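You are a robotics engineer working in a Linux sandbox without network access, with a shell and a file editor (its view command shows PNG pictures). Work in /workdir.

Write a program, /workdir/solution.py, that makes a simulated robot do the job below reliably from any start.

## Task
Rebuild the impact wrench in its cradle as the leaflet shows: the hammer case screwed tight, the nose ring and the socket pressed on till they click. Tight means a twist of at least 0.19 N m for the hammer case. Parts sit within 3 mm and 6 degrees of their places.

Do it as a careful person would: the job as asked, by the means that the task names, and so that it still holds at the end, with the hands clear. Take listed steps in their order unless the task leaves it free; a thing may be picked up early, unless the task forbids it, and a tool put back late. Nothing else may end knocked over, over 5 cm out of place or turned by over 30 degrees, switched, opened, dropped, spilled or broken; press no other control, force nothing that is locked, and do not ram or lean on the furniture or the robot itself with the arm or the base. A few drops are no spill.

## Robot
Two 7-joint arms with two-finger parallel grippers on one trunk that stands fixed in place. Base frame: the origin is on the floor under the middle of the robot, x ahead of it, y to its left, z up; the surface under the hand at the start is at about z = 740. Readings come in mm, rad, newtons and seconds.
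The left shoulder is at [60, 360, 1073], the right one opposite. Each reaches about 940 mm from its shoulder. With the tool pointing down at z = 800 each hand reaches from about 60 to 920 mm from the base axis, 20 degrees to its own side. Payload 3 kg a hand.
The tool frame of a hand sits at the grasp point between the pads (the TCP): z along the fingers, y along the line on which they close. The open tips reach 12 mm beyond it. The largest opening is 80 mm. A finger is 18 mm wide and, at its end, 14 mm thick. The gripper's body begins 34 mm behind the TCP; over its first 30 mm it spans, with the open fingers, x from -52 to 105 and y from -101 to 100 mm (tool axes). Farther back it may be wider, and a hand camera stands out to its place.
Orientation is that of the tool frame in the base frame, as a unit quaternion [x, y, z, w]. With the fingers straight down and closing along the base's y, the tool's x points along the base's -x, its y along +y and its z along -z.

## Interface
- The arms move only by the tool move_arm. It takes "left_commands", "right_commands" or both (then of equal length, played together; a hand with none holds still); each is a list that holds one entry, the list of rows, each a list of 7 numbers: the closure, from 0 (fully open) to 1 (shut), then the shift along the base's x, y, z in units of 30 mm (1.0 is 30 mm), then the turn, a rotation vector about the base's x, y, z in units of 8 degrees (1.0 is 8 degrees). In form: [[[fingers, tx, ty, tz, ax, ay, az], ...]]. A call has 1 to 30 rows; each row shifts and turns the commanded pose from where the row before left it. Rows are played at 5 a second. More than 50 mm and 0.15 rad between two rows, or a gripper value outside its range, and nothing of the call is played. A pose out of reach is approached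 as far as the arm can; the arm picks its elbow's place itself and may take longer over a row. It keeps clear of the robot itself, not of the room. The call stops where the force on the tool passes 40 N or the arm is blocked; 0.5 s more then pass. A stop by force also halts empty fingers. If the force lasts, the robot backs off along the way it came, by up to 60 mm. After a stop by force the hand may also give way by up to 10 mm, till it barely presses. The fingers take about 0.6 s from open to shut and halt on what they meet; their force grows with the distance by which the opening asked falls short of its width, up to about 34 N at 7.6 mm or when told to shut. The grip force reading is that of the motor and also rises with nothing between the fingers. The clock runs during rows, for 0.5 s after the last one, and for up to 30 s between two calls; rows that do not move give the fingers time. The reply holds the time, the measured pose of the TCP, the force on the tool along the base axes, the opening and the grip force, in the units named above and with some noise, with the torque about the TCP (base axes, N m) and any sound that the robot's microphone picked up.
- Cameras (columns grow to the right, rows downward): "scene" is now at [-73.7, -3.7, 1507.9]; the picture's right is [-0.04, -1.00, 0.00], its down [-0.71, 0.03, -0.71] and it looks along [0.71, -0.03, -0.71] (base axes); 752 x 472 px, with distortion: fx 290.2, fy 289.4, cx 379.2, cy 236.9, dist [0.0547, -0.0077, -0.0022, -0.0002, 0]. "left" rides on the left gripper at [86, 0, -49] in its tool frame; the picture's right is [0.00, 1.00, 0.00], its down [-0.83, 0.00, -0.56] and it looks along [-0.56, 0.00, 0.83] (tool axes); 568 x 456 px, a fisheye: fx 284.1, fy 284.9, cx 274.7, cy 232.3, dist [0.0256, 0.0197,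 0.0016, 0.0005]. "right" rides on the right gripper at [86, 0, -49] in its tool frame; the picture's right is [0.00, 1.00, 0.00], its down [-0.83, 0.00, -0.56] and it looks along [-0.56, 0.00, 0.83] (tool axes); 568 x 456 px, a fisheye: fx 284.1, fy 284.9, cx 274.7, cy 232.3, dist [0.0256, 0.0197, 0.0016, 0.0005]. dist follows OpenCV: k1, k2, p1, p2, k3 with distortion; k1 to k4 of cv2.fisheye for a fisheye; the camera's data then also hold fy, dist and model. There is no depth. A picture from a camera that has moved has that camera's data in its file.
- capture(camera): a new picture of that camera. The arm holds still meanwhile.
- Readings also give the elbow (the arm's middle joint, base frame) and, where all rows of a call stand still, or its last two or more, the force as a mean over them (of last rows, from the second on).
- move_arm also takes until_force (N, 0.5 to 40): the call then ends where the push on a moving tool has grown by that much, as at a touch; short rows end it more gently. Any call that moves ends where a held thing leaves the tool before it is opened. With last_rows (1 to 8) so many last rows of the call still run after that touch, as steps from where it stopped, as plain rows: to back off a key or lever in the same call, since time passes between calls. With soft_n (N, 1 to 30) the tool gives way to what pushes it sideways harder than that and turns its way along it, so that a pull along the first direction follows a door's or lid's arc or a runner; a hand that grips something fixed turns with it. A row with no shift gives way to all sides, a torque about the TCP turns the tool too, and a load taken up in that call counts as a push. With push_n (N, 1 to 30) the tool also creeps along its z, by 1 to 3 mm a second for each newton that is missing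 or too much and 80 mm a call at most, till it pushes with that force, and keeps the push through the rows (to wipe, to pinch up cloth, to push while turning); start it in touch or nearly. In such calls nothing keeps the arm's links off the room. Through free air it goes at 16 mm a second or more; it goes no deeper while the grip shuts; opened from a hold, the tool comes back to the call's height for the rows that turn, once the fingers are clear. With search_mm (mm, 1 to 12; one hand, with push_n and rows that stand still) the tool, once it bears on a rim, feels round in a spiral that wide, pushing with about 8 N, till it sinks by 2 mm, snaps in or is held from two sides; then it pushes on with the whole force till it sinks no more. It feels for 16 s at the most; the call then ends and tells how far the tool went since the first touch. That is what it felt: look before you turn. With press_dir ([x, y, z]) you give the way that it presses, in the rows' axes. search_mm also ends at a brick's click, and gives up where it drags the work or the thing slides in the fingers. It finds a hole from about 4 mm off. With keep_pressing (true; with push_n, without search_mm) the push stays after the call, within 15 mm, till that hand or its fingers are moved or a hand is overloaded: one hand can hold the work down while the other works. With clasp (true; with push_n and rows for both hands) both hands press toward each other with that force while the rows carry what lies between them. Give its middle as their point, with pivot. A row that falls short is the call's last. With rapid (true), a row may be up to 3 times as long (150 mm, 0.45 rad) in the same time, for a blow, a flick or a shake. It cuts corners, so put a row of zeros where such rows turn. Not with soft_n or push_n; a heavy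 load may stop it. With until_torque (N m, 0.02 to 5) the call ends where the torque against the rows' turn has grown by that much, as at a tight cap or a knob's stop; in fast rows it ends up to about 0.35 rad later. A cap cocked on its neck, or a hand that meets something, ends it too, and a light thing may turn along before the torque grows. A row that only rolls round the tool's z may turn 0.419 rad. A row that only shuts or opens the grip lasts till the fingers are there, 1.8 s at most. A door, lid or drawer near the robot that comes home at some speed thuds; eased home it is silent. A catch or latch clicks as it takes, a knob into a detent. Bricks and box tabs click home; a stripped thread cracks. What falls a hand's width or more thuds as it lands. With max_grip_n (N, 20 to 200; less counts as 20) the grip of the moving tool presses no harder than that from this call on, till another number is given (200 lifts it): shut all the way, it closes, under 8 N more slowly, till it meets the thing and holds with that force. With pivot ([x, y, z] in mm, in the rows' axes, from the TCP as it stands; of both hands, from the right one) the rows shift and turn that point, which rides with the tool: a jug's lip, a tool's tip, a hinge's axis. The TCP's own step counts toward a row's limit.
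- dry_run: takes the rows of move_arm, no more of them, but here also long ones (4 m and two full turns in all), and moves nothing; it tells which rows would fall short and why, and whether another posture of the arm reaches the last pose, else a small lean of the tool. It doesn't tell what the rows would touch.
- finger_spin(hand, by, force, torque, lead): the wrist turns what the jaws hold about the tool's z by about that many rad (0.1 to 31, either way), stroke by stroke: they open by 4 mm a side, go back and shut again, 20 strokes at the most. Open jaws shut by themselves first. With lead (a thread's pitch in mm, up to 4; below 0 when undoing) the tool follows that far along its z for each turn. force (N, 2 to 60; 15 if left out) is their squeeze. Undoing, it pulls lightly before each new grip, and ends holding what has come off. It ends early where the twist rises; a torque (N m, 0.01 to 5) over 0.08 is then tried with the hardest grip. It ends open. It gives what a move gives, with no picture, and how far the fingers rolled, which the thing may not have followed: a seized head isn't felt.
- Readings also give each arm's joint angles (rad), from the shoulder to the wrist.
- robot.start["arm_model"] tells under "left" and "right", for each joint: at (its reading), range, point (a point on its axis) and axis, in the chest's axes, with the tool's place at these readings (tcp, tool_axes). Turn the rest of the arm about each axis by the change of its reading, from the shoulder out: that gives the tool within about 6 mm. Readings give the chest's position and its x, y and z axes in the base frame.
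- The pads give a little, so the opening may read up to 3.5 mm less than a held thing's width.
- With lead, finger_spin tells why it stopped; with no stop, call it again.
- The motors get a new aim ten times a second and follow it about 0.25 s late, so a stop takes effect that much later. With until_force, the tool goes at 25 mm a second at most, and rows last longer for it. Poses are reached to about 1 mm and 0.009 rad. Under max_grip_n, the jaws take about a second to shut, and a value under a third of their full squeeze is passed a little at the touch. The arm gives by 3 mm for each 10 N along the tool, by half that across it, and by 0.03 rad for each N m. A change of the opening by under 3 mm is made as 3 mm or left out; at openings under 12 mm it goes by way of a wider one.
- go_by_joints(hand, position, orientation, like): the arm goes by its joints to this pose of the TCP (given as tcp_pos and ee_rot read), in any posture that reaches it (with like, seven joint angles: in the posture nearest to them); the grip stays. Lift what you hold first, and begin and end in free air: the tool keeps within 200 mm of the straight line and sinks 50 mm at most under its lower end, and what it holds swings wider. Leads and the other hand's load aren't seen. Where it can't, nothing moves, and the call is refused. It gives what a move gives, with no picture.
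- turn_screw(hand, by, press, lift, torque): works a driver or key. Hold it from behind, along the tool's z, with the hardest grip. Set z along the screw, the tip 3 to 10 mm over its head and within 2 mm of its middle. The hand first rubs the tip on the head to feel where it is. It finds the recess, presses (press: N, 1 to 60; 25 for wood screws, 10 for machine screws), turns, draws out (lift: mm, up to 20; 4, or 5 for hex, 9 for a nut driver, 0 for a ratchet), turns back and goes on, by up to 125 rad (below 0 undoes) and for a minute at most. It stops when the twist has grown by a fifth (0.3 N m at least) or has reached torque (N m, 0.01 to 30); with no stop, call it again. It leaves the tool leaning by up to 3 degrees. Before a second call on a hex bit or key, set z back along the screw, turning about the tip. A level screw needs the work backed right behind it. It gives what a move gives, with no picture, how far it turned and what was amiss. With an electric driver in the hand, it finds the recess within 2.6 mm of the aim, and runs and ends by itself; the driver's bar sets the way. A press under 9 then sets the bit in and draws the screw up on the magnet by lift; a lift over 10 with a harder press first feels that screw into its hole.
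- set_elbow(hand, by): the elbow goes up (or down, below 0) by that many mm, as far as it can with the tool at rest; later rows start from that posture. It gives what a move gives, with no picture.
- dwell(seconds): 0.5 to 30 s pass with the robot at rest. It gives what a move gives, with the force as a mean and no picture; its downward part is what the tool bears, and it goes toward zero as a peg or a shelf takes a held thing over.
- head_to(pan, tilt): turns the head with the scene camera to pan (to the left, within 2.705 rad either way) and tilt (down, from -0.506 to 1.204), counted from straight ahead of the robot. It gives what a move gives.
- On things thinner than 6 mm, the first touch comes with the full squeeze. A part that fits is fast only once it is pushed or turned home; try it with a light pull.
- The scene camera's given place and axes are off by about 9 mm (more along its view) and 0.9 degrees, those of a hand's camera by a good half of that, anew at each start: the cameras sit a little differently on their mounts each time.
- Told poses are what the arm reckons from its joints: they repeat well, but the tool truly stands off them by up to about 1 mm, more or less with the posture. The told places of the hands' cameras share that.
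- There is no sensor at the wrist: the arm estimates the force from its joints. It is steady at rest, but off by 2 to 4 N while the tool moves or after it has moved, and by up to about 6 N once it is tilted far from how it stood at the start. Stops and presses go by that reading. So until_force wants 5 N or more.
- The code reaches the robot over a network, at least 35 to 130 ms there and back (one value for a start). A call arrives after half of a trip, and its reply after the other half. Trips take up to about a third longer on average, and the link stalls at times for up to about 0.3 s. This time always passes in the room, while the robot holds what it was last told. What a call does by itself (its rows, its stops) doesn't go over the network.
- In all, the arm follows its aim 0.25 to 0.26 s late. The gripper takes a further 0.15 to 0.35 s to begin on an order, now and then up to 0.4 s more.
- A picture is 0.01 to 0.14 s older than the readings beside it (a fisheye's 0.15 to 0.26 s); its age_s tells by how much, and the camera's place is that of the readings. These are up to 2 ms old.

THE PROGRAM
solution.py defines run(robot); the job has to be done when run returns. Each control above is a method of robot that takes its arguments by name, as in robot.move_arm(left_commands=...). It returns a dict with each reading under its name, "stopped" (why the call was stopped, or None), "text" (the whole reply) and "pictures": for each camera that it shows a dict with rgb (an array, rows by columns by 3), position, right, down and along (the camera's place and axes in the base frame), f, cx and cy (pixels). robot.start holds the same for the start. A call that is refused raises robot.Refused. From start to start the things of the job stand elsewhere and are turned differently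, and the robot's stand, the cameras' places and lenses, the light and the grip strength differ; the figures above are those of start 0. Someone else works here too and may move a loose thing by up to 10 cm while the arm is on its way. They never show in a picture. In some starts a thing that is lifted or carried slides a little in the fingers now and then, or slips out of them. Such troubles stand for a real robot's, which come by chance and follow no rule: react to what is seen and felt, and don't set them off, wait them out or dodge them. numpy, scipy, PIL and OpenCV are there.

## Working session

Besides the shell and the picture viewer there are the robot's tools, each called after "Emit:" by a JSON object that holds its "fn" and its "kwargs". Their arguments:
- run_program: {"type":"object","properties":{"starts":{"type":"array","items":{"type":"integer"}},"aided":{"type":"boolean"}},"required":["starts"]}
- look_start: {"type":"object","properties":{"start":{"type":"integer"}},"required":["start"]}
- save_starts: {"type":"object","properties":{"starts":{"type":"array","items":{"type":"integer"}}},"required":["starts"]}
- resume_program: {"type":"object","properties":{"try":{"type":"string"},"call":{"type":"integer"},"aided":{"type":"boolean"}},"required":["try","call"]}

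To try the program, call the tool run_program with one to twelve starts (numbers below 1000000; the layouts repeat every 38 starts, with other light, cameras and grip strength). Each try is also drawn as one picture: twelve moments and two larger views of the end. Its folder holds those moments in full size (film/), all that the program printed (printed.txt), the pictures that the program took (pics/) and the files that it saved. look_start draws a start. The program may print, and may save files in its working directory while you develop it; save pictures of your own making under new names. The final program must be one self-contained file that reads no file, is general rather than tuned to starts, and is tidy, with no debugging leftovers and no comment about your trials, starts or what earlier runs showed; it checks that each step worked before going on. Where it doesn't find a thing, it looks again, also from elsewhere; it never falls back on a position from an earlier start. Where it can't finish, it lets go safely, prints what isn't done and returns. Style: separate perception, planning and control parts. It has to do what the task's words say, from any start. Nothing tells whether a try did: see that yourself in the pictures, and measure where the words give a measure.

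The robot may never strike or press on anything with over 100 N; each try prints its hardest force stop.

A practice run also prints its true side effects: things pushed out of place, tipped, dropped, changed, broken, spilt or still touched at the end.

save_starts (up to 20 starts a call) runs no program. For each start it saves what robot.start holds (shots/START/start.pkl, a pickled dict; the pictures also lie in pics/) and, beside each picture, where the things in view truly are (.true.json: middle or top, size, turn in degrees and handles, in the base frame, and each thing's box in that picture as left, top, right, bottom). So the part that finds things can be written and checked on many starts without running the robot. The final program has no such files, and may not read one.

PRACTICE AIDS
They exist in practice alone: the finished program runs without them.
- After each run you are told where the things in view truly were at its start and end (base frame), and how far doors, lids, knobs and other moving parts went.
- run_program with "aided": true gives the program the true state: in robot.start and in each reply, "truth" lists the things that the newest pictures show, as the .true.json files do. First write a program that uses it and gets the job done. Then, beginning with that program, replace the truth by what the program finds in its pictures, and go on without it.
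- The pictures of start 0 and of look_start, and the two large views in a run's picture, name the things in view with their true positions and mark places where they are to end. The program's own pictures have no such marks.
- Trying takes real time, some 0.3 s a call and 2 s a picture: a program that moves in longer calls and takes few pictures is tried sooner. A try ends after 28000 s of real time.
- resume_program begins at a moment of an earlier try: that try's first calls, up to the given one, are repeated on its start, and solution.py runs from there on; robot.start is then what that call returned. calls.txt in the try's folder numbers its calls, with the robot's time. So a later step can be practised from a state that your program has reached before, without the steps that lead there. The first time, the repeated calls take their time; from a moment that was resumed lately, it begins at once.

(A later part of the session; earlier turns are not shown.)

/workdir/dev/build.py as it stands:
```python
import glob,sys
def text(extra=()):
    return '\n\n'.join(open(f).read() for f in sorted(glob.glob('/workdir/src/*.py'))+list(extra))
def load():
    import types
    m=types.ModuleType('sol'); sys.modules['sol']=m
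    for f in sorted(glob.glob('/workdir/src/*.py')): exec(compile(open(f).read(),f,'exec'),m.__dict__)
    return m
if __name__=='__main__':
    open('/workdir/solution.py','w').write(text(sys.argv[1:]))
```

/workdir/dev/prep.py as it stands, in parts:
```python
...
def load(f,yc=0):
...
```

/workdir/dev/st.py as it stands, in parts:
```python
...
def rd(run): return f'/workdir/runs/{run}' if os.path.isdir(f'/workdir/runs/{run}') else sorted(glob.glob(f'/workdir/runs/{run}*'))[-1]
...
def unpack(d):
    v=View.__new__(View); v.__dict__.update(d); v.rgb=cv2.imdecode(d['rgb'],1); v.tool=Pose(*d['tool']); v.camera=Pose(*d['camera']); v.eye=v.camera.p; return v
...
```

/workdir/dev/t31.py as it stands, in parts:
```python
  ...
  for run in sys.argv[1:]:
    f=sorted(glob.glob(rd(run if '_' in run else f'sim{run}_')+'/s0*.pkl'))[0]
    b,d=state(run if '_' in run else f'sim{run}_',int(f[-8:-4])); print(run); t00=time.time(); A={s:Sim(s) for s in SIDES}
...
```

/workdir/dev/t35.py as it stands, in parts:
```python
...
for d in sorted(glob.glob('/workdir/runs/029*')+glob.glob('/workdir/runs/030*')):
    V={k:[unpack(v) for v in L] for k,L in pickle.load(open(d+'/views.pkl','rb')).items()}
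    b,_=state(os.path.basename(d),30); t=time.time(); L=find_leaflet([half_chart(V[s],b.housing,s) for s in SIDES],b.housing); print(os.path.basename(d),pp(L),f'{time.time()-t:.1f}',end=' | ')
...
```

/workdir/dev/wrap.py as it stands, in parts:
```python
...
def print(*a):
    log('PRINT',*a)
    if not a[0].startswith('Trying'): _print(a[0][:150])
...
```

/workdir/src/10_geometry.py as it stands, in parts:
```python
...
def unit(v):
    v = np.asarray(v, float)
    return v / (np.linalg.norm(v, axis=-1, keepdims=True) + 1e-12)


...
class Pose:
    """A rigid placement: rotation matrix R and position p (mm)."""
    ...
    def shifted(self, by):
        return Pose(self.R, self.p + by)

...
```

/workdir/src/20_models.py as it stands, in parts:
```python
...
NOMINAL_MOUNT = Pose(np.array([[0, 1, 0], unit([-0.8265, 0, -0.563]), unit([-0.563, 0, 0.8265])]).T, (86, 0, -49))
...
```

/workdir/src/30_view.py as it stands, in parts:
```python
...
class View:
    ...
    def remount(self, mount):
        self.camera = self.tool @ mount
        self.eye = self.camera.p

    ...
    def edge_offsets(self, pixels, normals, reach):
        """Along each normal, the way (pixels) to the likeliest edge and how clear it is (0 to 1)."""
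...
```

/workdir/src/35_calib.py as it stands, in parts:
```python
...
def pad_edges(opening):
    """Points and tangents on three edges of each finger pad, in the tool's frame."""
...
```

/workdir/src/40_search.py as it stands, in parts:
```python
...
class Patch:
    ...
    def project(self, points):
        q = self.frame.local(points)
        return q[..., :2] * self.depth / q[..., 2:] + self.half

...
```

View /workdir/runs/032_start20/film.png

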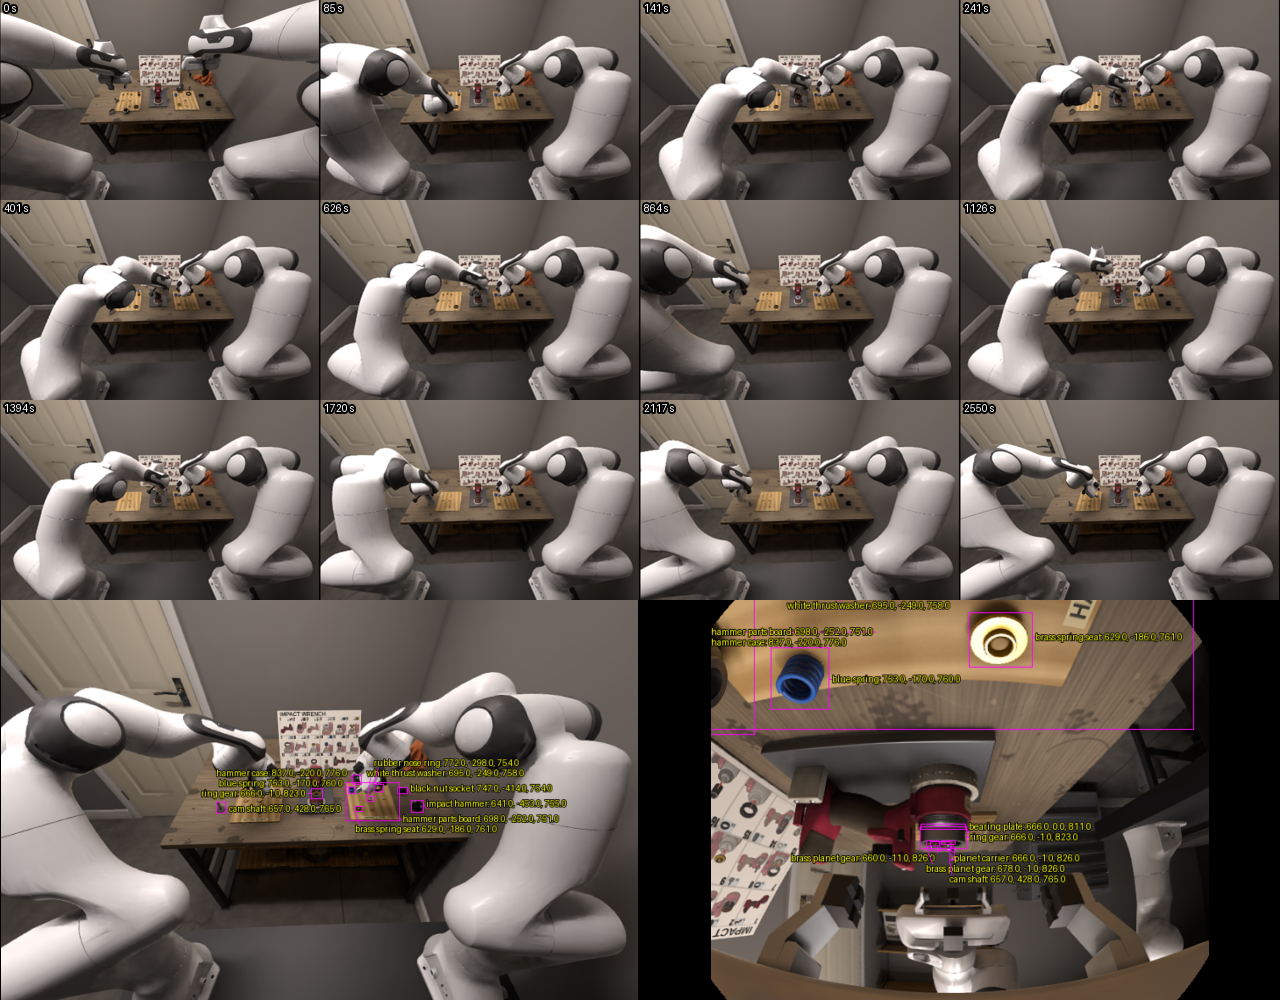

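```bash
cd /workdir && cat dev/ts.py | head -60; cat dev/st.py; cat dev/wrap.py | head -120
```

```text
# contact sheet of a run's tiles: ts.py RUN from to [tag]
import sys,glob,cv2,numpy as np
d=(glob.glob(f'/workdir/runs/{sys.argv[1]}') or sorted(glob.glob(f'/workdir/runs/{sys.argv[1]}*')))[-1]; a,b=int(sys.argv[2]),int(sys.argv[3]); tag=sys.argv[4:] 
F=[f for f in sorted(glob.glob(d+'/t0*.png')+glob.glob(d+'/t1*.png')) if a<=int(f.split('/')[-1][1:5])<=b and (not tag or any(t in f.split('/')[-1] for t in tag))]
T=[cv2.imread(f) for f in F][:42]; c=min(7 if len(T)%7==0 else 6,len(T))
while len(T)%c: T.append(T[0]*0)
cv2.imwrite('/workdir/pics/a.png',np.vstack([np.hstack(T[i:i+c]) for i in range(0,len(T),c)]))
from env import *
BY={p.name:p for p in STEPS}
def pp(P): return f'{P.p} t{P.tilt:.1f}@{heading(P.axis):.0f} y{P.yaw:.1f}'
def rd(run): return f'/workdir/runs/{run}' if os.path.isdir(f'/workdir/runs/{run}') else sorted(glob.glob(f'/workdir/runs/{run}*'))[-1]
def state(run,n):
    d=pickle.load(open(f'{rd(run)}/s{n:04d}.pkl','rb')); T=lambda L:[Thing(BY[n],Pose(R,p),s) for n,R,p,s in L]
    b=Bench(Pose(*d['housing']),{h:Pose(*p) for h,p in zip(SIDES,d['boards'])},Pose(*d['leaflet'])); b.loose=T(d['loose']); b.stack=T(d['stack'])
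    for k,(c0,m) in d['bare'].items():
        c=Chart.__new__(Chart); c.points=c0+2.*np.dstack([*np.indices(m.shape),0*m]); c.count=m; b.bare[k]=c,m
    return b,d
def unpack(d):
    v=View.__new__(View); v.__dict__.update(d); v.rgb=cv2.imdecode(d['rgb'],1); v.tool=Pose(*d['tool']); v.camera=Pose(*d['camera']); v.eye=v.camera.p; return v
def rec(f):
    d=pickle.load(open(f,'rb')); K=dict(HOUSING=HOUSING,CRADLE=HANDLE,HANDLE=HANDLE,BASE_PLATE=BASE_PLATE,PALM=PALM,LEAFLET=LEAFLET,**BOARDS,**{p.name:p.shape for p in STEPS})
    d['views']=[unpack(v) for v in d['views']]; d['screens']=[(K[n] if isinstance(n,str) else fingers(n),Pose(R,p)) for n,R,p in d['screens']]
    d['thing']=Thing(BY[d['part']],Pose(*d['pose']),d['score']); return d
def recs(run,pat='*'): return sorted(glob.glob(f'{rd(run)}/v{pat}.pkl'))


# ---------------------------------------------------------------- development wrapper
import os,sys,json,pickle,time,traceback
np.set_printoptions(precision=2,suppress=True,linewidth=170)
CFG=json.load(open('/workdir/dev/cfg.json')) if os.path.exists('/workdir/dev/cfg.json') else {}
LOG=open('log.txt','w',buffering=1); T0=time.time()
import builtins
def log(*a,**k): builtins.print(*a,file=LOG,**k)
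BY={p.name:p for p in STEPS}
def pp(P): return f'{P.p} t{P.tilt:.1f}@{heading(P.axis):.0f} y{P.yaw:.1f}'
class Proxy:
    def __init__(s,r): s._r=r; s.n=CFG.get('call',0); s.start=r.start; s.Refused=r.Refused; s.truth={}
    def __getattr__(s,name):
        f=getattr(s._r,name)
        def g(**k):
            rep=f(**k); s.n+=1
            for t in rep.get('truth') or []: s.truth[t['name'],len([1 for x in rep['truth'][:rep['truth'].index(t)] if x['name']==t['name']])]=t
            if name!='capture':
                h=k.get('hand') or ('left' if 'left_commands' in k else 'right'); rows=len(k.get(h+'_commands',[[]])[0])
                o={a:b for a,b in k.items() if not a.endswith('commands') and a not in('hand','like','position','orientation')}
                extra={a:b for a,b in rep.items() if not a.startswith(('left','right','chest','head')) and a not in('clock','text','pictures','truth') and not a.startswith(('stopped','hardest','stops so'))}
                if name=='dry_run': log(f'   #{s.n} dry',rep['text'][:300])
                else: log(f"   #{s.n} {name[:6]} {h[0]}{rows} {o or ''} {np.array(rep[h+'_tcp_pos'])} F{np.array(rep[h+'_contact_force'])} w{rep[h+'_gripper_width']} E{rep[h+'_elbow'][1]:.0f},{rep[h+'_elbow'][2]:.0f} q{rep[h+'_joint angles'][4]:.1f},{rep[h+'_joint angles'][5]:.1f}",(rep['stopped'] or '').replace('the force on the tool changed by as much as was asked; the commanded pose now lies on the row\'s line, as far along as the tool got','touch'),extra or '')
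                if name not in('move_arm','dry_run','go_by_joints') or k.get('until_force',0)>20: log('      ',rep['text'].split('head pan')[-1][:400].replace('\n',' | '))
            return rep
        return g
def tile(v,c,s,pts=None,n=280,gamma=.65):
    c=np.array(c,float); z=unit(c-v.eye); x=unit(np.cross(z,UP)); y=np.cross(z,x)
    a=np.linspace(-s,s,n); uv=v.project(c+a[None,:,None]*x+a[:,None,None]*y)
    im=(255*(sample(v.rgb,uv,cv2.INTER_CUBIC)[...,::-1]/255.)**gamma).astype(np.uint8).copy()
    for P,col in zip(pts or [],((0,255,0),(0,255,255))):
        d=P-v.eye; d=d*(np.linalg.norm(c-v.eye)/(d@z))[:,None]; q=(np.c_[d@x,d@y]/s+1)/2*(n-1)
        for p in q: cv2.circle(im,(int(p[0]*8),int(p[1]*8)),6,col,-1,cv2.LINE_AA,3)
    return im
TILES=[]; JOB=None
def pack(v): return dict(rgb=cv2.imencode('.png',v.rgb)[1],focal=v.focal,centre=v.centre,dist=v.dist,tool=(v.tool.R,v.tool.p),camera=(v.camera.R,v.camera.p),opening=v.opening,table_tone=v.table_tone)
def names(solids):
    key={id(p.shape):p.name for p in STEPS}; key.update({id(HOUSING):'HOUSING',id(HANDLE):'HANDLE',id(BASE_PLATE):'BASE_PLATE',id(PALM):'PALM',id(BOARDS['left']):'left',id(BOARDS['right']):'right',id(LEAFLET):'LEAFLET'})
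    return [(key.get(id(s)) or float(2*s.boxes[3,0,1]-14),p.R,p.p) for s,p in solids]
def record(tag,views,t,screens,**more):
    n=JOB.robot.n; log(f'  {tag} {t.part.name[:7]} {pp(t.pose)} s{t.score:.2f}')
    pickle.dump(dict(views=[pack(v) for v in views],part=t.part.name,pose=(t.pose.R,t.pose.p),screens=names(screens),score=t.score,**more),open(f'v{n:04d}_{tag}.pkl','wb'))
    for v in views:
        im=tile(v,t.middle,t.part.shape.radius*1.15+8,[visible_edges(v,t.part.shape,t.pose,3.,screens)[0]],n=220)
        cv2.putText(im,f'{n} {tag} {t.score:.2f}',(2,12),0,.45,(255,255,255),1); cv2.imwrite(f't{n:04d}_{tag}_{views.index(v)}.png',im)
def hook(name,after):
    f=globals()[name]
    def g(*a,**k):
        t=time.time(); r=f(*a,**k); g.time+=time.time()-t; after(r,*a,**k); return r
    g.time=0; globals()[name]=g
def caller(): return sys._getframe(3).f_code.co_name
hook('recognise',lambda r,v,t,a,b,sc:record('rec',v,r,sc,prior=(t.pose.R,t.pose.p)))
hook('refit',lambda r,v,t,sc,*a,**k:caller() in('recognise','fit_seated','review','<genexpr>','square_turn') or record(caller()[:7],v,r,sc,prior=(t.pose.R,t.pose.p)))
hook('fit_seated',lambda r,v,part,home,sc:(record('seated',v,r,sc,prior=(home.R,home.p)),log('     off',r.pose.p-home.p)))
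def _held(r,v,part,held,sc):
    record('held',v,r,sc,held=(held.R,held.p)); e=v[0].tool@held
    log('     slid',(r.middle-e(part.shape.middle))@v[0].tool.R,np.degrees(Rotation.from_matrix(r.pose.R@e.R.T).as_rotvec())@v[0].tool.R)
hook('fit_held',_held)
_reg=register
def register(v,*a):
    e=v.eye; s=_reg(v,*a); log(f'     reg {v.eye-e} s{s:.2f}'); return s
hook('best_shove',lambda r,*a:log('  shove',r and (r.tool.p,r.opening,r.shift)))
hook('best_plan',lambda r,arm,*a:log('  plan',r and f'cost {r.cost:.1f} grasp {r.grasp.tool.p} lean {lean_of(r.grasp.tool):.0f} yaw {arm.wrist_turn(r.grasp.tool)[0]:.0f} home {pp(r.setting.home)} fall {r.setting.fall:.1f}'))
hook('find_parts',lambda r,*a,**k:[log('  found',t.part.name,t.middle.round(),f't{t.pose.tilt:.0f} s{t.score:.2f}') for t in r])
hook('square_turn',lambda r,v,p:(record('square',v[:1],p,[]),log('  square',np.array(r))))
hook('fit_square',lambda r,v,a,sc:record('drive',v,r,sc,prior=(a.pose.R,a.pose.p)))
hook('groove_strength',lambda r,*a:log(f'  groove {r:.3f}'))
hook('plan_route',lambda r,a,g,f,rel:r is None and log('  NO ROUTE',a.posture,pp(a.aim),pp(f),a.best_posture(f,rel)) or r and r.stops and log('  swing',a.posture,'>',r.stops[-1][1]))
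hook('find_board',lambda r,*a:log('  board',pp(r.pose),f's{r.score:.2f}'))
hook('find_housing',lambda r,*a:log('  housing',pp(r.pose),r.score))
_M=Mishap.__init__
def _init(s,*a): Exception.__init__(s,*a); log('  MISHAP',*a)
Mishap.__init__=_init
def save(job):
    b=job.bench; P=lambda p:(p.R,p.p); T=lambda L:[(t.part.name,t.pose.R,t.pose.p,t.score) for t in L]
    pickle.dump(dict(housing=P(b.housing),boards=[P(p) for _,p in b.grounds[:2]],leaflet=P(b.fixtures[2][1]),loose=T(b.loose),stack=T(b.stack),
        bare={k:(c.points[0,0],m) for k,(c,m) in b.bare.items()},
        arms={k:dict(mount=P(a.mount),aim=P(a.aim),offset=a.offset,bias=a.bias,asked_opening=a.asked_opening,table_tone=a.table_tone) for k,a in job.arms.items()},
        worker=job.worker.side,searches=job.searches,attempts=job.attempts,doubt=job.work_in_doubt,barred=[P(p) for p in b.barred],
        readings={k:v for k,v in job.arms['left'].readings.items() if k.startswith(('left','right'))}),open(f's{job.robot.n:04d}.pkl','wb'))
def restore(job,f):
    d=pickle.load(open(f,'rb')); T=lambda L:[Thing(BY[n],Pose(R,p),s) for n,R,p,s in L]
    b=job.bench=Bench(Pose(*d['housing']),{h:Pose(*p) for h,p in zip(SIDES,d['boards'])},Pose(*d['leaflet'])); b.loose=T(d['loose']); b.stack=T(d['stack'])
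    for k,(c0,m) in d['bare'].items():
        c=Chart.__new__(Chart); c.points=c0+2.*np.dstack([*np.indices(m.shape),0*m]); c.count=m; b.bare[k]=c,m
    job.arms['left'].readings.update(d['readings'])
    for k,a in job.arms.items():
        a.__dict__.update(d['arms'][k]); a.mount=Pose(*a.mount); a.aim=Pose(*a.aim)
        if 'closure' in d['arms'][k]: a.asked_opening=80*(1-a.closure)
    job.worker=job.arms[d.get('worker','left')]; job.searches=d.get('searches',0); job.attempts=d.get('attempts',0); job.work_in_doubt=d.get('doubt',False); b.barred+=[Pose(*p) for p in d.get('barred',[])]
    return b
class Halt(BaseException): pass
_adv=Job.advance
def advance(job):
    if not job.worker.load: save(job)
    log(f'STEP {len(job.bench.stack)} {job.bench.next_part.name} call {job.robot.n} t={time.time()-T0:.0f}s cpu={time.process_time():.0f}'+' DOUBT'*bool(job.work_in_doubt))
    if len(job.bench.stack)>=CFG.get('until',99): raise Halt
    return _adv(job)
Job.advance=advance
_mb=map_bench
def map_bench(arms,views,red):
    b=_mb(arms,views,red); pickle.dump({k:[pack(v) for v in V] for k,V in views.items()},open('views.pkl','wb')); return b
_rv=Bench.review
def review(b,side,views):
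    pickle.dump({side:[pack(v) for v in views]},open(f'views{JOB.robot.n:04d}.pkl','wb')); log('  SEARCH',side,[p.name for p in b.missing]); return _rv(b,side,views)
Bench.review=review
_Job=Job.__init__
def _j(job,robot):
    global JOB; JOB=job; _Job(job,robot)
Job.__init__=_j
if 'state' in CFG: survey=lambda *a:restore(JOB,CFG['state'])
_run=run; _print=builtins.print
def print(*a):
    log('PRINT',*a)
    if not a[0].startswith('Trying'): _print(a[0][:150])
def run(robot):
    p=Proxy(robot)
    try: _run(p)
    except Halt: pass
```

```bash
cd /workdir && cat src/48_close.py src/30_view.py
```

```text
# ======================================================================
# Perception: close looks
# ======================================================================

class Group:
    """The edges of several solids that are seen from one place, as one shape."""

    def __init__(self, solids, eye, step):
        self.middle, self.clarity, rows = solids[0][1].p, 1.0, []
        for shape, pose in solids:
            points, tangents = shape.outline(pose.local(eye), step)
            points, seen = pose(points), np.ones(len(points), bool)
            for other, place in solids:
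                if place is not pose:
                    seen &= ~other.hides(place.local(points), place.local(eye), 0.3)
            rows.append(np.c_[points, tangents @ pose.R.T][seen])
        self.rows = np.vstack(rows)

    def outline(self, eye, step):
        return self.rows[:, :3], self.rows[:, 3:]


def register(view, solids, screens):
    """Shifts a view so that it shows the solids where they are known to be."""
    group = Group(solids, view.eye, 1.5)
    fit = fit_pose([view], group, Pose(), (2, 2, 0.15), (0.001,) * 3, swing(UP, group.middle - view.eye), screens,
                   reaches=(4, 3, 2, 1.5))
    view.shift(-fit.pose.p)
    return fit.score


def refit(views, thing, screens, shift=(3, 3, 3), twist=(8, 8, 8)):
    """The thing as new views show it near where it was."""
    fit = fit_pose(views, thing.part.shape, thing.pose, shift, twist, screens=screens)
    return Thing(thing.part, fit.pose, fit.score)


def outline_score(views, thing, screens):
    """The share of a thing's edges that the views show, where edges that fall together count once."""
    shape, seen, total = thing.part.shape, 0.0, 1e-6
    for view in views:
        points, pixels, normals = visible_edges(view, shape, thing.pose, 1.0, screens)
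        if len(points):
            gaps, clear = view.edge_offsets(pixels, normals, 1.5)
            weights = 1 / np.exp(-cdist(pixels, pixels, "sqeuclidean") / 4).sum(1)
            seen, total = seen + weights @ (clear * np.exp(-(gaps / 0.9) ** 2)), total + weights.sum()
    return seen / total / shape.clarity


def support(thing, solids):
    """How believable (0 to 1) a pose is by the gap between the thing and what it could rest on."""
    points = thing.pose(thing.part.shape.skin)
    gap = min([points[:, 2].min() - TABLE] + [shape.distance(pose.local(points)).min() for shape, pose in solids])
    return float(np.clip(1.1 - gap / 15, 0.8, 1))


def recognise(views, thing, least_rise, most_rise, screens):
    """The thing as close views show it, however it is turned; what stands nearly upright stands flat."""
    if not views:
        return Thing(thing.part, thing.pose, 0.0)
    lows = thing.pose(thing.part.shape.skin)[:, 2].min() + np.arange(least_rise, most_rise, 1.5)
    fits = sorted(match_part(views, thing.part, thing.middle, lows, True, screens, 20), key=lambda fit: -fit.score)
    guesses = [refit(views, Thing(thing.part, start.pose), screens) for start in [thing] + fits[:5]]
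    guesses += [refit(views, guess.upturned, screens) for guess in guesses if guess.pose.tilt > 130]
    for guess in guesses:
        guess.score = min(guess.score, outline_score(views, guess, screens) + 0.05)
        guess.score *= credit(views, guess.part, guess.pose) * support(guess, screens)
    best = max(guesses, key=lambda guess: guess.score)
    vertical = UP * np.sign(best.pose.axis[2])
    if angle_between(best.pose.axis, vertical) < 1.5 + 30 / best.part.shape.radius:
        flat = Thing(best.part, best.pose.turned(swing(best.pose.axis, vertical), best.middle))
        return Thing(best.part, refit(views, flat, screens, twist=(0.01, 0.01, 8)).pose, best.score)
    return best


def fit_seated(views, part, home, screens):
    """A part as the views show it at its home, where shade may change its colour."""
    seen = refit(views, Thing(part, home), screens, (0.5, 0.5, 0.5), (0.5, 0.5, 3))
    return Thing(part, seen.pose, seen.score * tone_match(views, part, seen.pose, screens) ** 0.4)


def find_on_work(views, part, home, screens):
    """A part as close views show it at its home or askew above it."""
    seated, askew = fit_seated(views, part, home, screens), recognise(views, Thing(part, home), 0, 30, screens)
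    return askew if askew.score > seated.score + 0.08 else seated


def is_home(thing, home):
    """Whether a thing sits well within what is asked."""
    part, off = thing.part, thing.middle - home(thing.part.shape.middle)
    tilt = min(thing.pose.tilt, 180 - thing.pose.tilt) if part.two_way else thing.pose.tilt
    turned = part.yaw is not None and abs(wrap(thing.pose.yaw - home.yaw, part.shape.period)) > 5
    return bool(np.linalg.norm(off[:2]) < 2.2 and abs(off[2]) < 2.5 and tilt < 4.5 and not turned)


def fit_held(views, part, held, screens):
    """A part in the first view's fingers, which centre it between them but may let it slide and swing."""
    def attempt(start, give):
        fit = fit_pose(views, part.shape, start, give * np.array([0.2, 0.08, 0.15]), (0.3, 0.5 * give, 1.5), tool.R, screens)
        gripped = pad_contact(part, fit.pose.inv() @ tool, 11) > 0
        return Thing(part, fit.pose, fit.score * gripped * tone_match(views, part, fit.pose, screens))

    def way(thing):
        return np.linalg.norm(thing.pose(part.shape.coarse_skin) - firm.pose(part.shape.coarse_skin), axis=1).max()

    def close_score(thing):
        return fit_pose(views[:1], part.shape, thing.pose, (0.1,) * 3, (0.1,) * 3, screens=screens, reaches=(1.5,)).score

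    def merit(thing):
        return thing.score - min(0.02 * way(thing), 0.08) - 0.04 * max(thing.middle[2] - firm.middle[2], 0)

    tool = views[0].tool
    firm = attempt(tool @ held, 1)
    swung = [tool @ held.turned(turn((0, 1, 0), angle), np.zeros(3)).shifted((0, 0, 8)) for angle in range(-48, 49, 6)]
    slides = np.array([(x, 0, z) for x, z in product(np.arange(-12, 12.1, 1.5), repeat=2)]) @ tool.R.T
    rough = rough_poses(views, part.shape, np.array([pose.R for pose in swung]),
                        np.array([pose(part.shape.middle) for pose in swung]), slides)
    near = [firm.pose.shifted(tool.R @ (x, 0, z)) for x, z in ((0, 0), (2, 0), (-2, 0), (0, 2), (0, -2))]
    guesses = [firm] + [attempt(start, 4) for start in near + [fit.pose for fit in rough]]
    to_beat = max(close_score(guess) for guess in guesses if way(guess) < 2.5) + 0.04
    return max((guess for guess in guesses if way(guess) < 2.5 or close_score(guess) > to_beat), key=merit)


def fit_square(views, anvil, screens):
    """The anvil, turned and shifted as its square drive shows."""
    starts = [Thing(ANVIL, anvil.pose @ Pose(turn(UP, yaw))) for yaw in range(-40, 41, 10)]
    return max((refit(views, start, screens, (0.7, 0.7, 0.3), (0.1, 0.1, 6)) for start in starts), key=lambda seen: seen.score)


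def brightness(view, points):
    """The brightness, on a log scale, at a 2-D array of points."""
    return tones(sample(view.smooth, view.project(points), cv2.INTER_CUBIC))[..., 0]


def groove_strength(views, pose):
    """How strongly the socket's side is ringed where the groove near its drive end would be."""
    outward = np.array([level(angle) for angle in range(0, 360, 3)])
    points, ridges = pose(13.4 * outward[:, None] + np.arange(4.5, 15.6, 0.5)[:, None] * UP), [0.0]
    for view in views:
        shade = cv2.blur(brightness(view, points), (1, 5))
        ridge = (shade - cv2.blur(shade, (9, 1)))[:, 7:-7]
        facing = np.sum(outward @ pose.R.T * unit(view.eye - points[:, 11]), 1) > 0.35
        ridges += list(np.minimum(ridge.std(1), 0.15)[facing & view.shows(points[:, 11])])
    return np.mean(ridges)


def drive_end_first(views, socket):
    """The socket with its axis starting from the drive end."""
    return max(socket, socket.upturned, key=lambda way: groove_strength(views, way.pose))


def square_turn(views, socket):
    """The turn (degrees) of the dark square hole in the socket's underside, and how clear it is (0 to 1)."""
    pose, angles = refit(views, socket, (), (1, 1, 1), (0.1, 0.1, 0.1)).pose, np.radians(np.arange(0, 360, 3))
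    circle = np.c_[np.cos(angles), np.sin(angles), 0 * angles]
    points = pose(np.arange(6.5, 8.6, 0.25)[:, None, None] * circle)
    shade = np.mean([sample(view.smooth, view.project(points)).mean((0, 2)) for view in views], 0)
    wave = np.mean(shade * np.exp(4j * angles))
    return np.degrees(np.angle(wave)) / 4, 2 * abs(wave) ** 2 / (shade.var() + 1e-6)
# ======================================================================
# Perception: pictures and edge fitting
# ======================================================================

class View:
    """One picture of a hand's fisheye camera, with where the camera and the tool stood."""

    def __init__(self, picture, opening, mount):
        self.rgb = picture["rgb"]
        self.focal = np.array([picture["f"], picture["fy"]])
        self.centre = np.array([picture["cx"], picture["cy"]])
        self.dist = np.array(picture["dist"], float)
        axes = np.array([picture["right"], picture["down"], picture["along"]]).T
        told = Pose(Rotation.from_matrix(axes).as_matrix(), picture["position"])
        self.tool = told @ NOMINAL_MOUNT.inv()
        self.opening, self.table_tone = opening, np.zeros(3)
        self.remount(mount)

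    def remount(self, mount):
        self.camera = self.tool @ mount
        self.eye = self.camera.p

    def shift(self, by):
        self.tool, self.camera, self.eye = self.tool.shifted(by), self.camera.shifted(by), self.eye + by

    def _stretch(self, angle):
        a2, k = angle * angle, self.dist
        return 1 + a2 * (k[0] + a2 * (k[1] + a2 * (k[2] + a2 * k[3])))

    def project(self, points):
        q = self.camera.local(points)
        r = np.hypot(q[..., 0], q[..., 1]) + 1e-9
        angle = np.arctan2(r, q[..., 2])
        return q[..., :2] * (angle * self._stretch(angle) / r)[..., None] * self.focal + self.centre

    def rays(self, pixels):
        """Unit directions in the camera's own axes."""
        m = (np.asarray(pixels, float) - self.centre) / self.focal
        r = np.linalg.norm(m, axis=-1) + 1e-12
        angle = r
        for _ in range(8):
            angle = r / self._stretch(angle)
        return np.concatenate([m * (np.sin(angle) / r)[..., None], np.cos(angle)[..., None]], -1)

    def framed(self, pixels, margin=6):
        """Which pixels lie in the picture, clear of its dark corners and of the gripper's body?"""
        height, width = self.rgb.shape[:2]
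        u, v = pixels[..., 0], pixels[..., 1]
        body = height - 45 - 35 * ((u - self.centre[0]) / (width / 2)) ** 2
        return ((u > margin) & (u < width - margin) & (v > margin) & (v < body)
                & (np.linalg.norm(pixels - self.centre, axis=-1) < 305))

    def shows(self, points):
        """Which points are in the picture and not behind the fingers?"""
        covered = fingers(self.opening).hides(self.tool.local(points), self.tool.local(self.eye), 1.0)
        return self.framed(self.project(points)) & ~covered

    @cached_property
    def smooth(self):
        return cv2.GaussianBlur(self.rgb.astype(np.float32), (0, 0), 0.6)

    def edge_offsets(self, pixels, normals, reach):
        """Along each normal, the way (pixels) to the likeliest edge and how clear it is (0 to 1)."""
        steps = np.arange(-np.ceil(reach) - 1, np.ceil(reach) + 1.1, 0.5)
        across = pixels[:, None] + steps[:, None] * normals[:, None]
        along = (normals[:, ::-1] * [1, -1])[:, None]
        profile = sum(sample(self.smooth, across + k * along, cv2.INTER_CUBIC) for k in (-1.3, 0, 1.3)) / 3
        slope = np.linalg.norm(profile[:, 2:] - profile[:, :-2], axis=-1) / np.sqrt(3)
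        left, mid, right = slope[:, :-2], slope[:, 1:-1], slope[:, 2:]
        contrast = mid / (profile[:, 2:-2].mean(-1) + 25)
        clear = contrast ** 2 / (contrast ** 2 + 0.06 ** 2)
        rank = ((mid >= left) & (mid > right)) * clear * contrast ** 0.3 * np.exp(-(steps[2:-2] / reach) ** 2)
        at = np.arange(len(pixels)), rank.argmax(1)
        bend = np.minimum(left[at] + right[at] - 2 * mid[at], -1e-6)
        shift = np.clip((left[at] - right[at]) / (2 * bend), -0.5, 0.5)
        return steps[2:-2][at[1]] + 0.5 * shift, clear[at] * (rank[at] > 0)


def sample(image, pixels, how=cv2.INTER_LINEAR):
    """The image's values at a 2-D array of pixel places."""
    pixels = np.asarray(pixels, np.float32)
    return cv2.remap(image, pixels[..., 0], pixels[..., 1], how, borderMode=cv2.BORDER_REPLICATE)


def disc(radius):
    """A round kernel."""
    a = np.arange(-int(radius), int(radius) + 1)
    return (np.hypot(a, a[:, None]) <= radius + 0.3).astype(np.uint8)


def screened(view, points, screens, grow=0.5):
    """Which points are hidden by one of the screens, solids given as (shape, pose)?"""
    hidden = np.zeros(len(points), bool)
    for shape, pose in screens:
        if shape is not PALM or np.linalg.norm(pose.p - view.tool.p) > 10:
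            hidden |= shape.hides(pose.local(points), pose.local(view.eye), grow)
    return hidden


def visible_edges(view, shape, pose, step, screens=()):
    """Points, pixels and picture normals of the shape's edges that the view shows."""
    points, tangents = shape.outline(pose.local(view.eye), step)
    points, tangents = pose(points), tangents @ pose.R.T
    keep = view.shows(points) & (np.abs(np.sum(tangents * unit(points - view.eye), 1)) < 0.96)
    keep &= ~screened(view, points, screens)
    points, tangents = points[keep], tangents[keep]
    pixels = view.project(points)
    along = unit(view.project(points + 0.1 * tangents) - pixels)
    return points, pixels, along[:, ::-1] * [1, -1]


def pixel_rates(view, points, pixels, normals):
    """How far each edge moves along its normal (pixels) for 1 mm along the base's axes."""
    moved = view.project(points + 0.1 * np.eye(3)[:, None])
    return np.sum((moved - pixels) * normals, -1).T / 0.1


@dataclass
class Fit:
    """A pose found in pictures; score is the share of the shape's edges that were seen there."""
    pose: Pose
    score: float


def fit_pose(views, shape, start, shift=(9, 9, 9), twist=(30, 30, 30), axes=np.eye(3), screens=(),
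             reaches=(5, 4, 3, 2, 1.5, 1.5), step=1.5, expected=None):
    """Moves the shape from start until its edges lie on the pictures' edges.

    shift (mm) and twist (degrees) tell how far, along axes, it may be from the expected pose.
    """
    expected = expected or start
    middle = shape.middle
    frame = np.kron(np.eye(2), axes.T)
    prior = frame.T @ np.diag(1 / np.r_[shift, np.radians(twist)] ** 2) @ frame
    pose, score = start, 0.0
    for reach in reaches:
        about, rows, gaps, clear = pose(middle), [], [], []
        for view in views:
            points, pixels, normals = visible_edges(view, shape, pose, step, screens)
            if len(points):
                gap, strength = view.edge_offsets(pixels, normals, reach)
                rates = pixel_rates(view, points, pixels, normals)
                rows.append(np.c_[rates, np.cross(points - about, rates)])
                gaps.append(gap)
                clear.append(strength)
        if not rows:
            return Fit(pose, 0.0)
        rows, gaps, clear = np.vstack(rows), np.concatenate(gaps), np.concatenate(clear)
        off = np.r_[about - expected(middle), Rotation.from_matrix(pose.R @ expected.R.T).as_rotvec()]
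        move = np.zeros(6)
        for width in (0.6 * reach, 0.4 * reach, 0.3 * reach):
            weight = clear / (1 + ((gaps - rows @ move) / width) ** 2) ** 2
            weighted = rows.T * weight
            move = np.linalg.solve(weighted @ rows + prior, weighted @ gaps - prior @ off)
        pose = pose.turned(Rotation.from_rotvec(move[3:]).as_matrix(), about).shifted(move[:3])
        score = float(np.mean(clear * np.exp(-((gaps - rows @ move) / 0.9) ** 2)))
    return Fit(pose, score / shape.clarity)
```

```bash
cd /workdir && python3 dev/ts.py 032_start20 30 80 && grep -n "housing" runs/032_start20/log.txt | head; grep "reg" runs/032_start20/log.txt | head -24; python3 - <<'E'
import pickle,numpy as np,glob
np.set_printoptions(precision=2,suppress=True)
from scipy.spatial.transform import Rotation as Ro
for r in sorted(glob.glob('/workdir/runs/032_start*')):
    d=pickle.load(open(r+'/s0030.pkl','rb'))
    print(r[-8:],d['housing'][1],[ (np.array(a['mount'][1]),a['offset']) for a in d['arms'].values()])
E
```

```text
11:  housing [666.26   0.08 813.16] t0.0@-97 y-0.2 0.521947620052915
12:  housing [665.95   0.35 814.62] t0.0@89 y0.3 0.5871575427791376
     reg [-0.3   1.18 -0.54] s0.60
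     reg [ 0.44 -0.19 -0.61] s0.59
     reg [-0.17  1.5  -0.57] s0.56
     reg [ 0.35 -0.18 -0.61] s0.59
     reg [-0.11  1.34 -0.54] s0.56
     reg [ 0.37 -0.23 -0.78] s0.55
     reg [-0.24  1.53 -0.67] s0.55
     reg [ 0.26 -0.23 -0.81] s0.54
     reg [-0.13  1.61 -0.62] s0.56
     reg [ 0.22 -0.19 -0.65] s0.53
     reg [-0.15  1.46 -0.6 ] s0.45
     reg [ 0.47 -0.23 -0.76] s0.54
     reg [ 0.01  1.43 -0.53] s0.47
     reg [ 0.46 -0.22 -0.75] s0.54
     reg [-0.27  0.29 -0.05] s0.52
     reg [ 0.78  0.45 -0.32] s0.27
     reg [-0.39  0.7  -0.58] s0.25
     reg [ 0.49 -0.21 -0.63] s0.58
     reg [0.14 0.03 0.09] s0.21
     reg [ 0.44 -0.12 -0.36] s0.57
     reg [ 0.14 -0.08  0.16] s0.24
     reg [ 0.32 -0.22 -0.76] s0.54
     reg [-0.24  0.03 -0.21] s0.23
     reg [ 0.34 -0.19 -0.64] s0.54
_start10 [664.98   0.78 814.61] [(array([ 78.28,  -3.65, -43.22]), array([-0.28, -0.67,  0.8 ])), (array([ 89.87,   4.82, -55.2 ]), array([ 0.28,  0.67, -0.4 ]))]
_start14 [664.32   0.01 814.  ] [(array([ 91.31,   1.85, -50.47]), array([ 0.85, -0.1 , -0.3 ])), (array([ 85.43,   4.61, -52.03]), array([-0.85,  0.1 , -1.2 ]))]
_start15 [665.22  -0.13 814.8 ] [(array([ 86.88,  -4.42, -49.99]), array([0.66, 0.08, 0.5 ])), (array([ 88.31,   2.55, -48.92]), array([-0.66, -0.08, -0.4 ]))]
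_start16 [665.63 -50.1  814.53] [(array([ 82.82,   4.89, -45.46]), array([-0.6 ,  0.47,  1.4 ])), (array([ 87.03,   2.45, -58.43]), array([ 0.6 , -0.47, -0.6 ]))]
_start17 [665.76   0.79 814.7 ] [(array([ 80.93,   1.15, -40.93]), array([-0.01,  0.25,  0.7 ])), (array([ 81.44,  -7.1 , -43.09]), array([ 0.01, -0.25, -0.2 ]))]
_start19 [665.54   0.97 814.39] [(array([ 89.24,  10.29, -54.06]), array([-0.37, -1.06,  0.4 ])), (array([ 90.16,   2.52, -58.94]), array([ 0.37,  1.06, -0.  ]))]
_start20 [666.11   0.22 813.89] [(array([ 90.49,  -5.  , -60.58]), array([-0.16,  0.14,  2.6 ])), (array([ 85.64,  -0.26, -50.2 ]), array([ 0.16, -0.14, -0.2 ]))]
_start21 [665.92   1.06 814.26] [(array([ 81.96,   1.92, -40.89]), array([ 0.28, -0.07,  0.3 ])), (array([ 92.01,   2.14, -50.39]), array([-0.28,  0.07, -0.8 ]))]
_start27 [664.18  50.93 814.7 ] [(array([ 91.65,  -4.35, -59.61]), array([-0.38, -0.16,  1.  ])), (array([ 88.54,  -1.78, -46.92]), array([ 0.38,  0.16, -0.6 ]))]
2_start3 [665.9  -99.55 814.77] [(array([ 88.33,   1.17, -54.58]), array([0.24, 0.31, 0.4 ])), (array([ 78.07,  -1.05, -43.06]), array([-0.24, -0.31, -0.5 ]))]
```

View /workdir/pics/a.png

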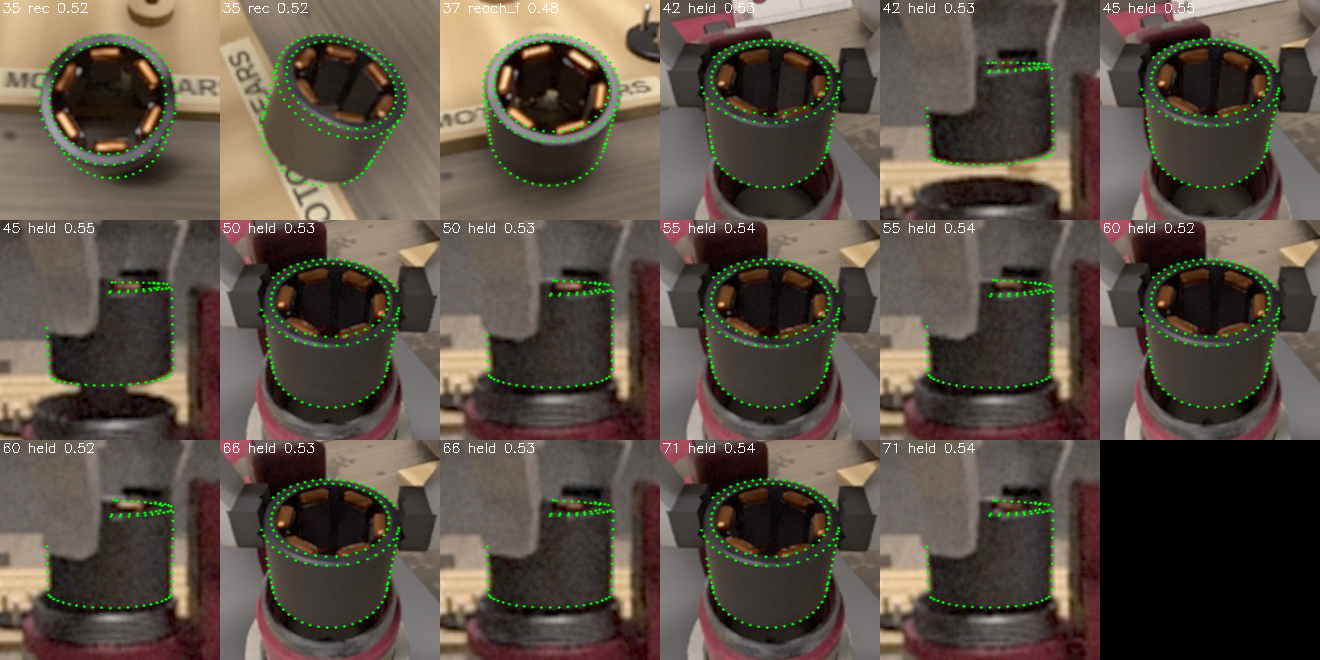

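```bash
cd /workdir/dev && cat env.py; cat > t40.py <<'E'
from st import *
import sys
run,side=sys.argv[1],sys.argv[2]
V=[unpack(v) for v in pickle.load(open(rd(run)+'/views.pkl','rb'))[side]]
d=pickle.load(open(sorted(glob.glob(rd(run)+'/s0*.pkl'))[0],'rb'))
mount=Pose(*d['arms'][side]['mount'])
print(mount.p, np.degrees(Rotation.from_matrix(mount.R@NOMINAL_MOUNT.R.T).as_rotvec()))
def sc(trial,reach):
    out=[]
    for view in V:
        view.remount(trial)
        points, tangents = pad_edges(view.opening)
        points, pixels = view.tool(points), view.project(view.tool(points))
        normals = unit(view.project(points + 0.1 * tangents @ view.tool.R.T) - pixels)[:, ::-1] * [1, -1]
        gap, clear = view.edge_offsets(pixels, normals, reach)
        out.append(clear*np.exp(-(gap/(0.6*reach))**2))
    return np.mean(out)
print('score',sc(mount,1.5))
for dz in np.arange(-6,6.1,1):
    print(dz,' '.join(f'{sc(mount.shifted((dx,0,dz)),1.5):.2f}' for dx in np.arange(-6,6.1,1)))
T=[]
for v in [V[0],V[2],V[1]]:
    v.remount(mount)
    pts=v.tool(pad_edges(v.opening)[0]); px=v.project(pts)
    for s in (0,1):
        q=px[len(px)//2*s:len(px)//2*(s+1)]; c=q.mean(0).astype(int); k=4
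        im=cv2.resize((255*(v.rgb[c[1]-50:c[1]+50,c[0]-50:c[0]+50,::-1]/255.)**.6).astype(np.uint8),None,fx=k,fy=k,interpolation=cv2.INTER_CUBIC)
        for p in q: cv2.circle(im,tuple(((p-c+50.5)*k-.5).round().astype(int)),1,(0,255,0),-1)
        T.append(im)
cv2.imwrite('/workdir/pics/a.png',np.vstack([np.hstack(T[0::2]),np.hstack(T[1::2])]))
E
python3 t40.py 032_start20 left
```

```text
import sys; sys.path.insert(0,'/workdir/dev')
import build,pickle,json,time,glob,os
S=build.load(); globals().update({k:v for k,v in S.__dict__.items() if not k.startswith('__')})
np.set_printoptions(precision=2,suppress=True,linewidth=170)
def mkview(d,mount=None): return View(d['pic'],d[d['cam']+'_gripper_width'],mount or NOMINAL_MOUNT)
def tile(v,c,s,pts=None,n=280,gamma=.65,color=(0,255,0),up=None):
    c=np.array(c,float); z=unit(c-v.eye); x=unit(np.cross(z,UP if up is None else up)); y=np.cross(z,x)
    a=np.linspace(-s,s,n); uv=v.project(c+a[None,:,None]*x+a[:,None,None]*y)
    im=(255*(sample(v.rgb,uv,cv2.INTER_CUBIC)[...,::-1]/255.)**gamma).astype(np.uint8).copy()
    if pts is not None and len(pts):
        d=pts-v.eye; d=d*(np.linalg.norm(c-v.eye)/(d@z))[:,None]; q=(np.c_[d@x,d@y]/s+1)/2*(n-1)
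        for p in q: cv2.circle(im,(int(p[0]*8),int(p[1]*8)),6,color,-1,cv2.LINE_AA,3)
    return im
def sheet(tiles,cols,name='a'):
    tiles=list(tiles)
    while len(tiles)%cols: tiles.append(tiles[0]*0)
    cv2.imwrite(f'/workdir/pics/{name}.png',np.vstack([np.hstack(tiles[i:i+cols]) for i in range(0,len(tiles),cols)]))
def truth(s):
    seen={}
    for c in ['scene','left','right']:
        for t in json.load(open(f'/workdir/shots/{s%38}/pics/000_{c}.true.json'))['things']: seen[(t['name'],tuple(t['centre']))]=t
    return list(seen.values())
[ 90.49  -5.   -60.58] [-0.07 -0.16 -0.03]
score 0.8659971350354692
-6.0 0.06 0.06 0.07 0.06 0.05 0.12 0.28 0.15 0.12 0.08 0.06 0.08 0.06
-5.0 0.08 0.06 0.06 0.05 0.07 0.12 0.32 0.17 0.08 0.07 0.09 0.08 0.35
-4.0 0.07 0.05 0.06 0.06 0.07 0.14 0.34 0.15 0.09 0.09 0.10 0.31 0.11
-3.0 0.06 0.05 0.07 0.07 0.07 0.14 0.37 0.15 0.10 0.14 0.29 0.24 0.08
-2.0 0.08 0.06 0.05 0.06 0.08 0.14 0.39 0.17 0.23 0.37 0.13 0.07 0.05
-1.0 0.07 0.04 0.07 0.07 0.06 0.16 0.41 0.51 0.25 0.10 0.07 0.07 0.06
0.0 0.06 0.07 0.05 0.06 0.06 0.24 0.87 0.18 0.13 0.10 0.08 0.08 0.08
1.0 0.08 0.04 0.05 0.10 0.26 0.49 0.44 0.16 0.10 0.11 0.08 0.07 0.05
2.0 0.08 0.06 0.25 0.12 0.33 0.17 0.43 0.15 0.10 0.08 0.08 0.08 0.07
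3.0 0.20 0.13 0.12 0.23 0.08 0.19 0.39 0.13 0.08 0.10 0.07 0.06 0.06
4.0 0.09 0.17 0.16 0.08 0.08 0.17 0.34 0.13 0.09 0.08 0.06 0.06 0.06
5.0 0.26 0.10 0.05 0.06 0.07 0.16 0.34 0.10 0.08 0.07 0.07 0.06 0.05
6.0 0.07 0.05 0.05 0.06 0.08 0.14 0.29 0.10 0.07 0.06 0.05 0.05 0.05
```

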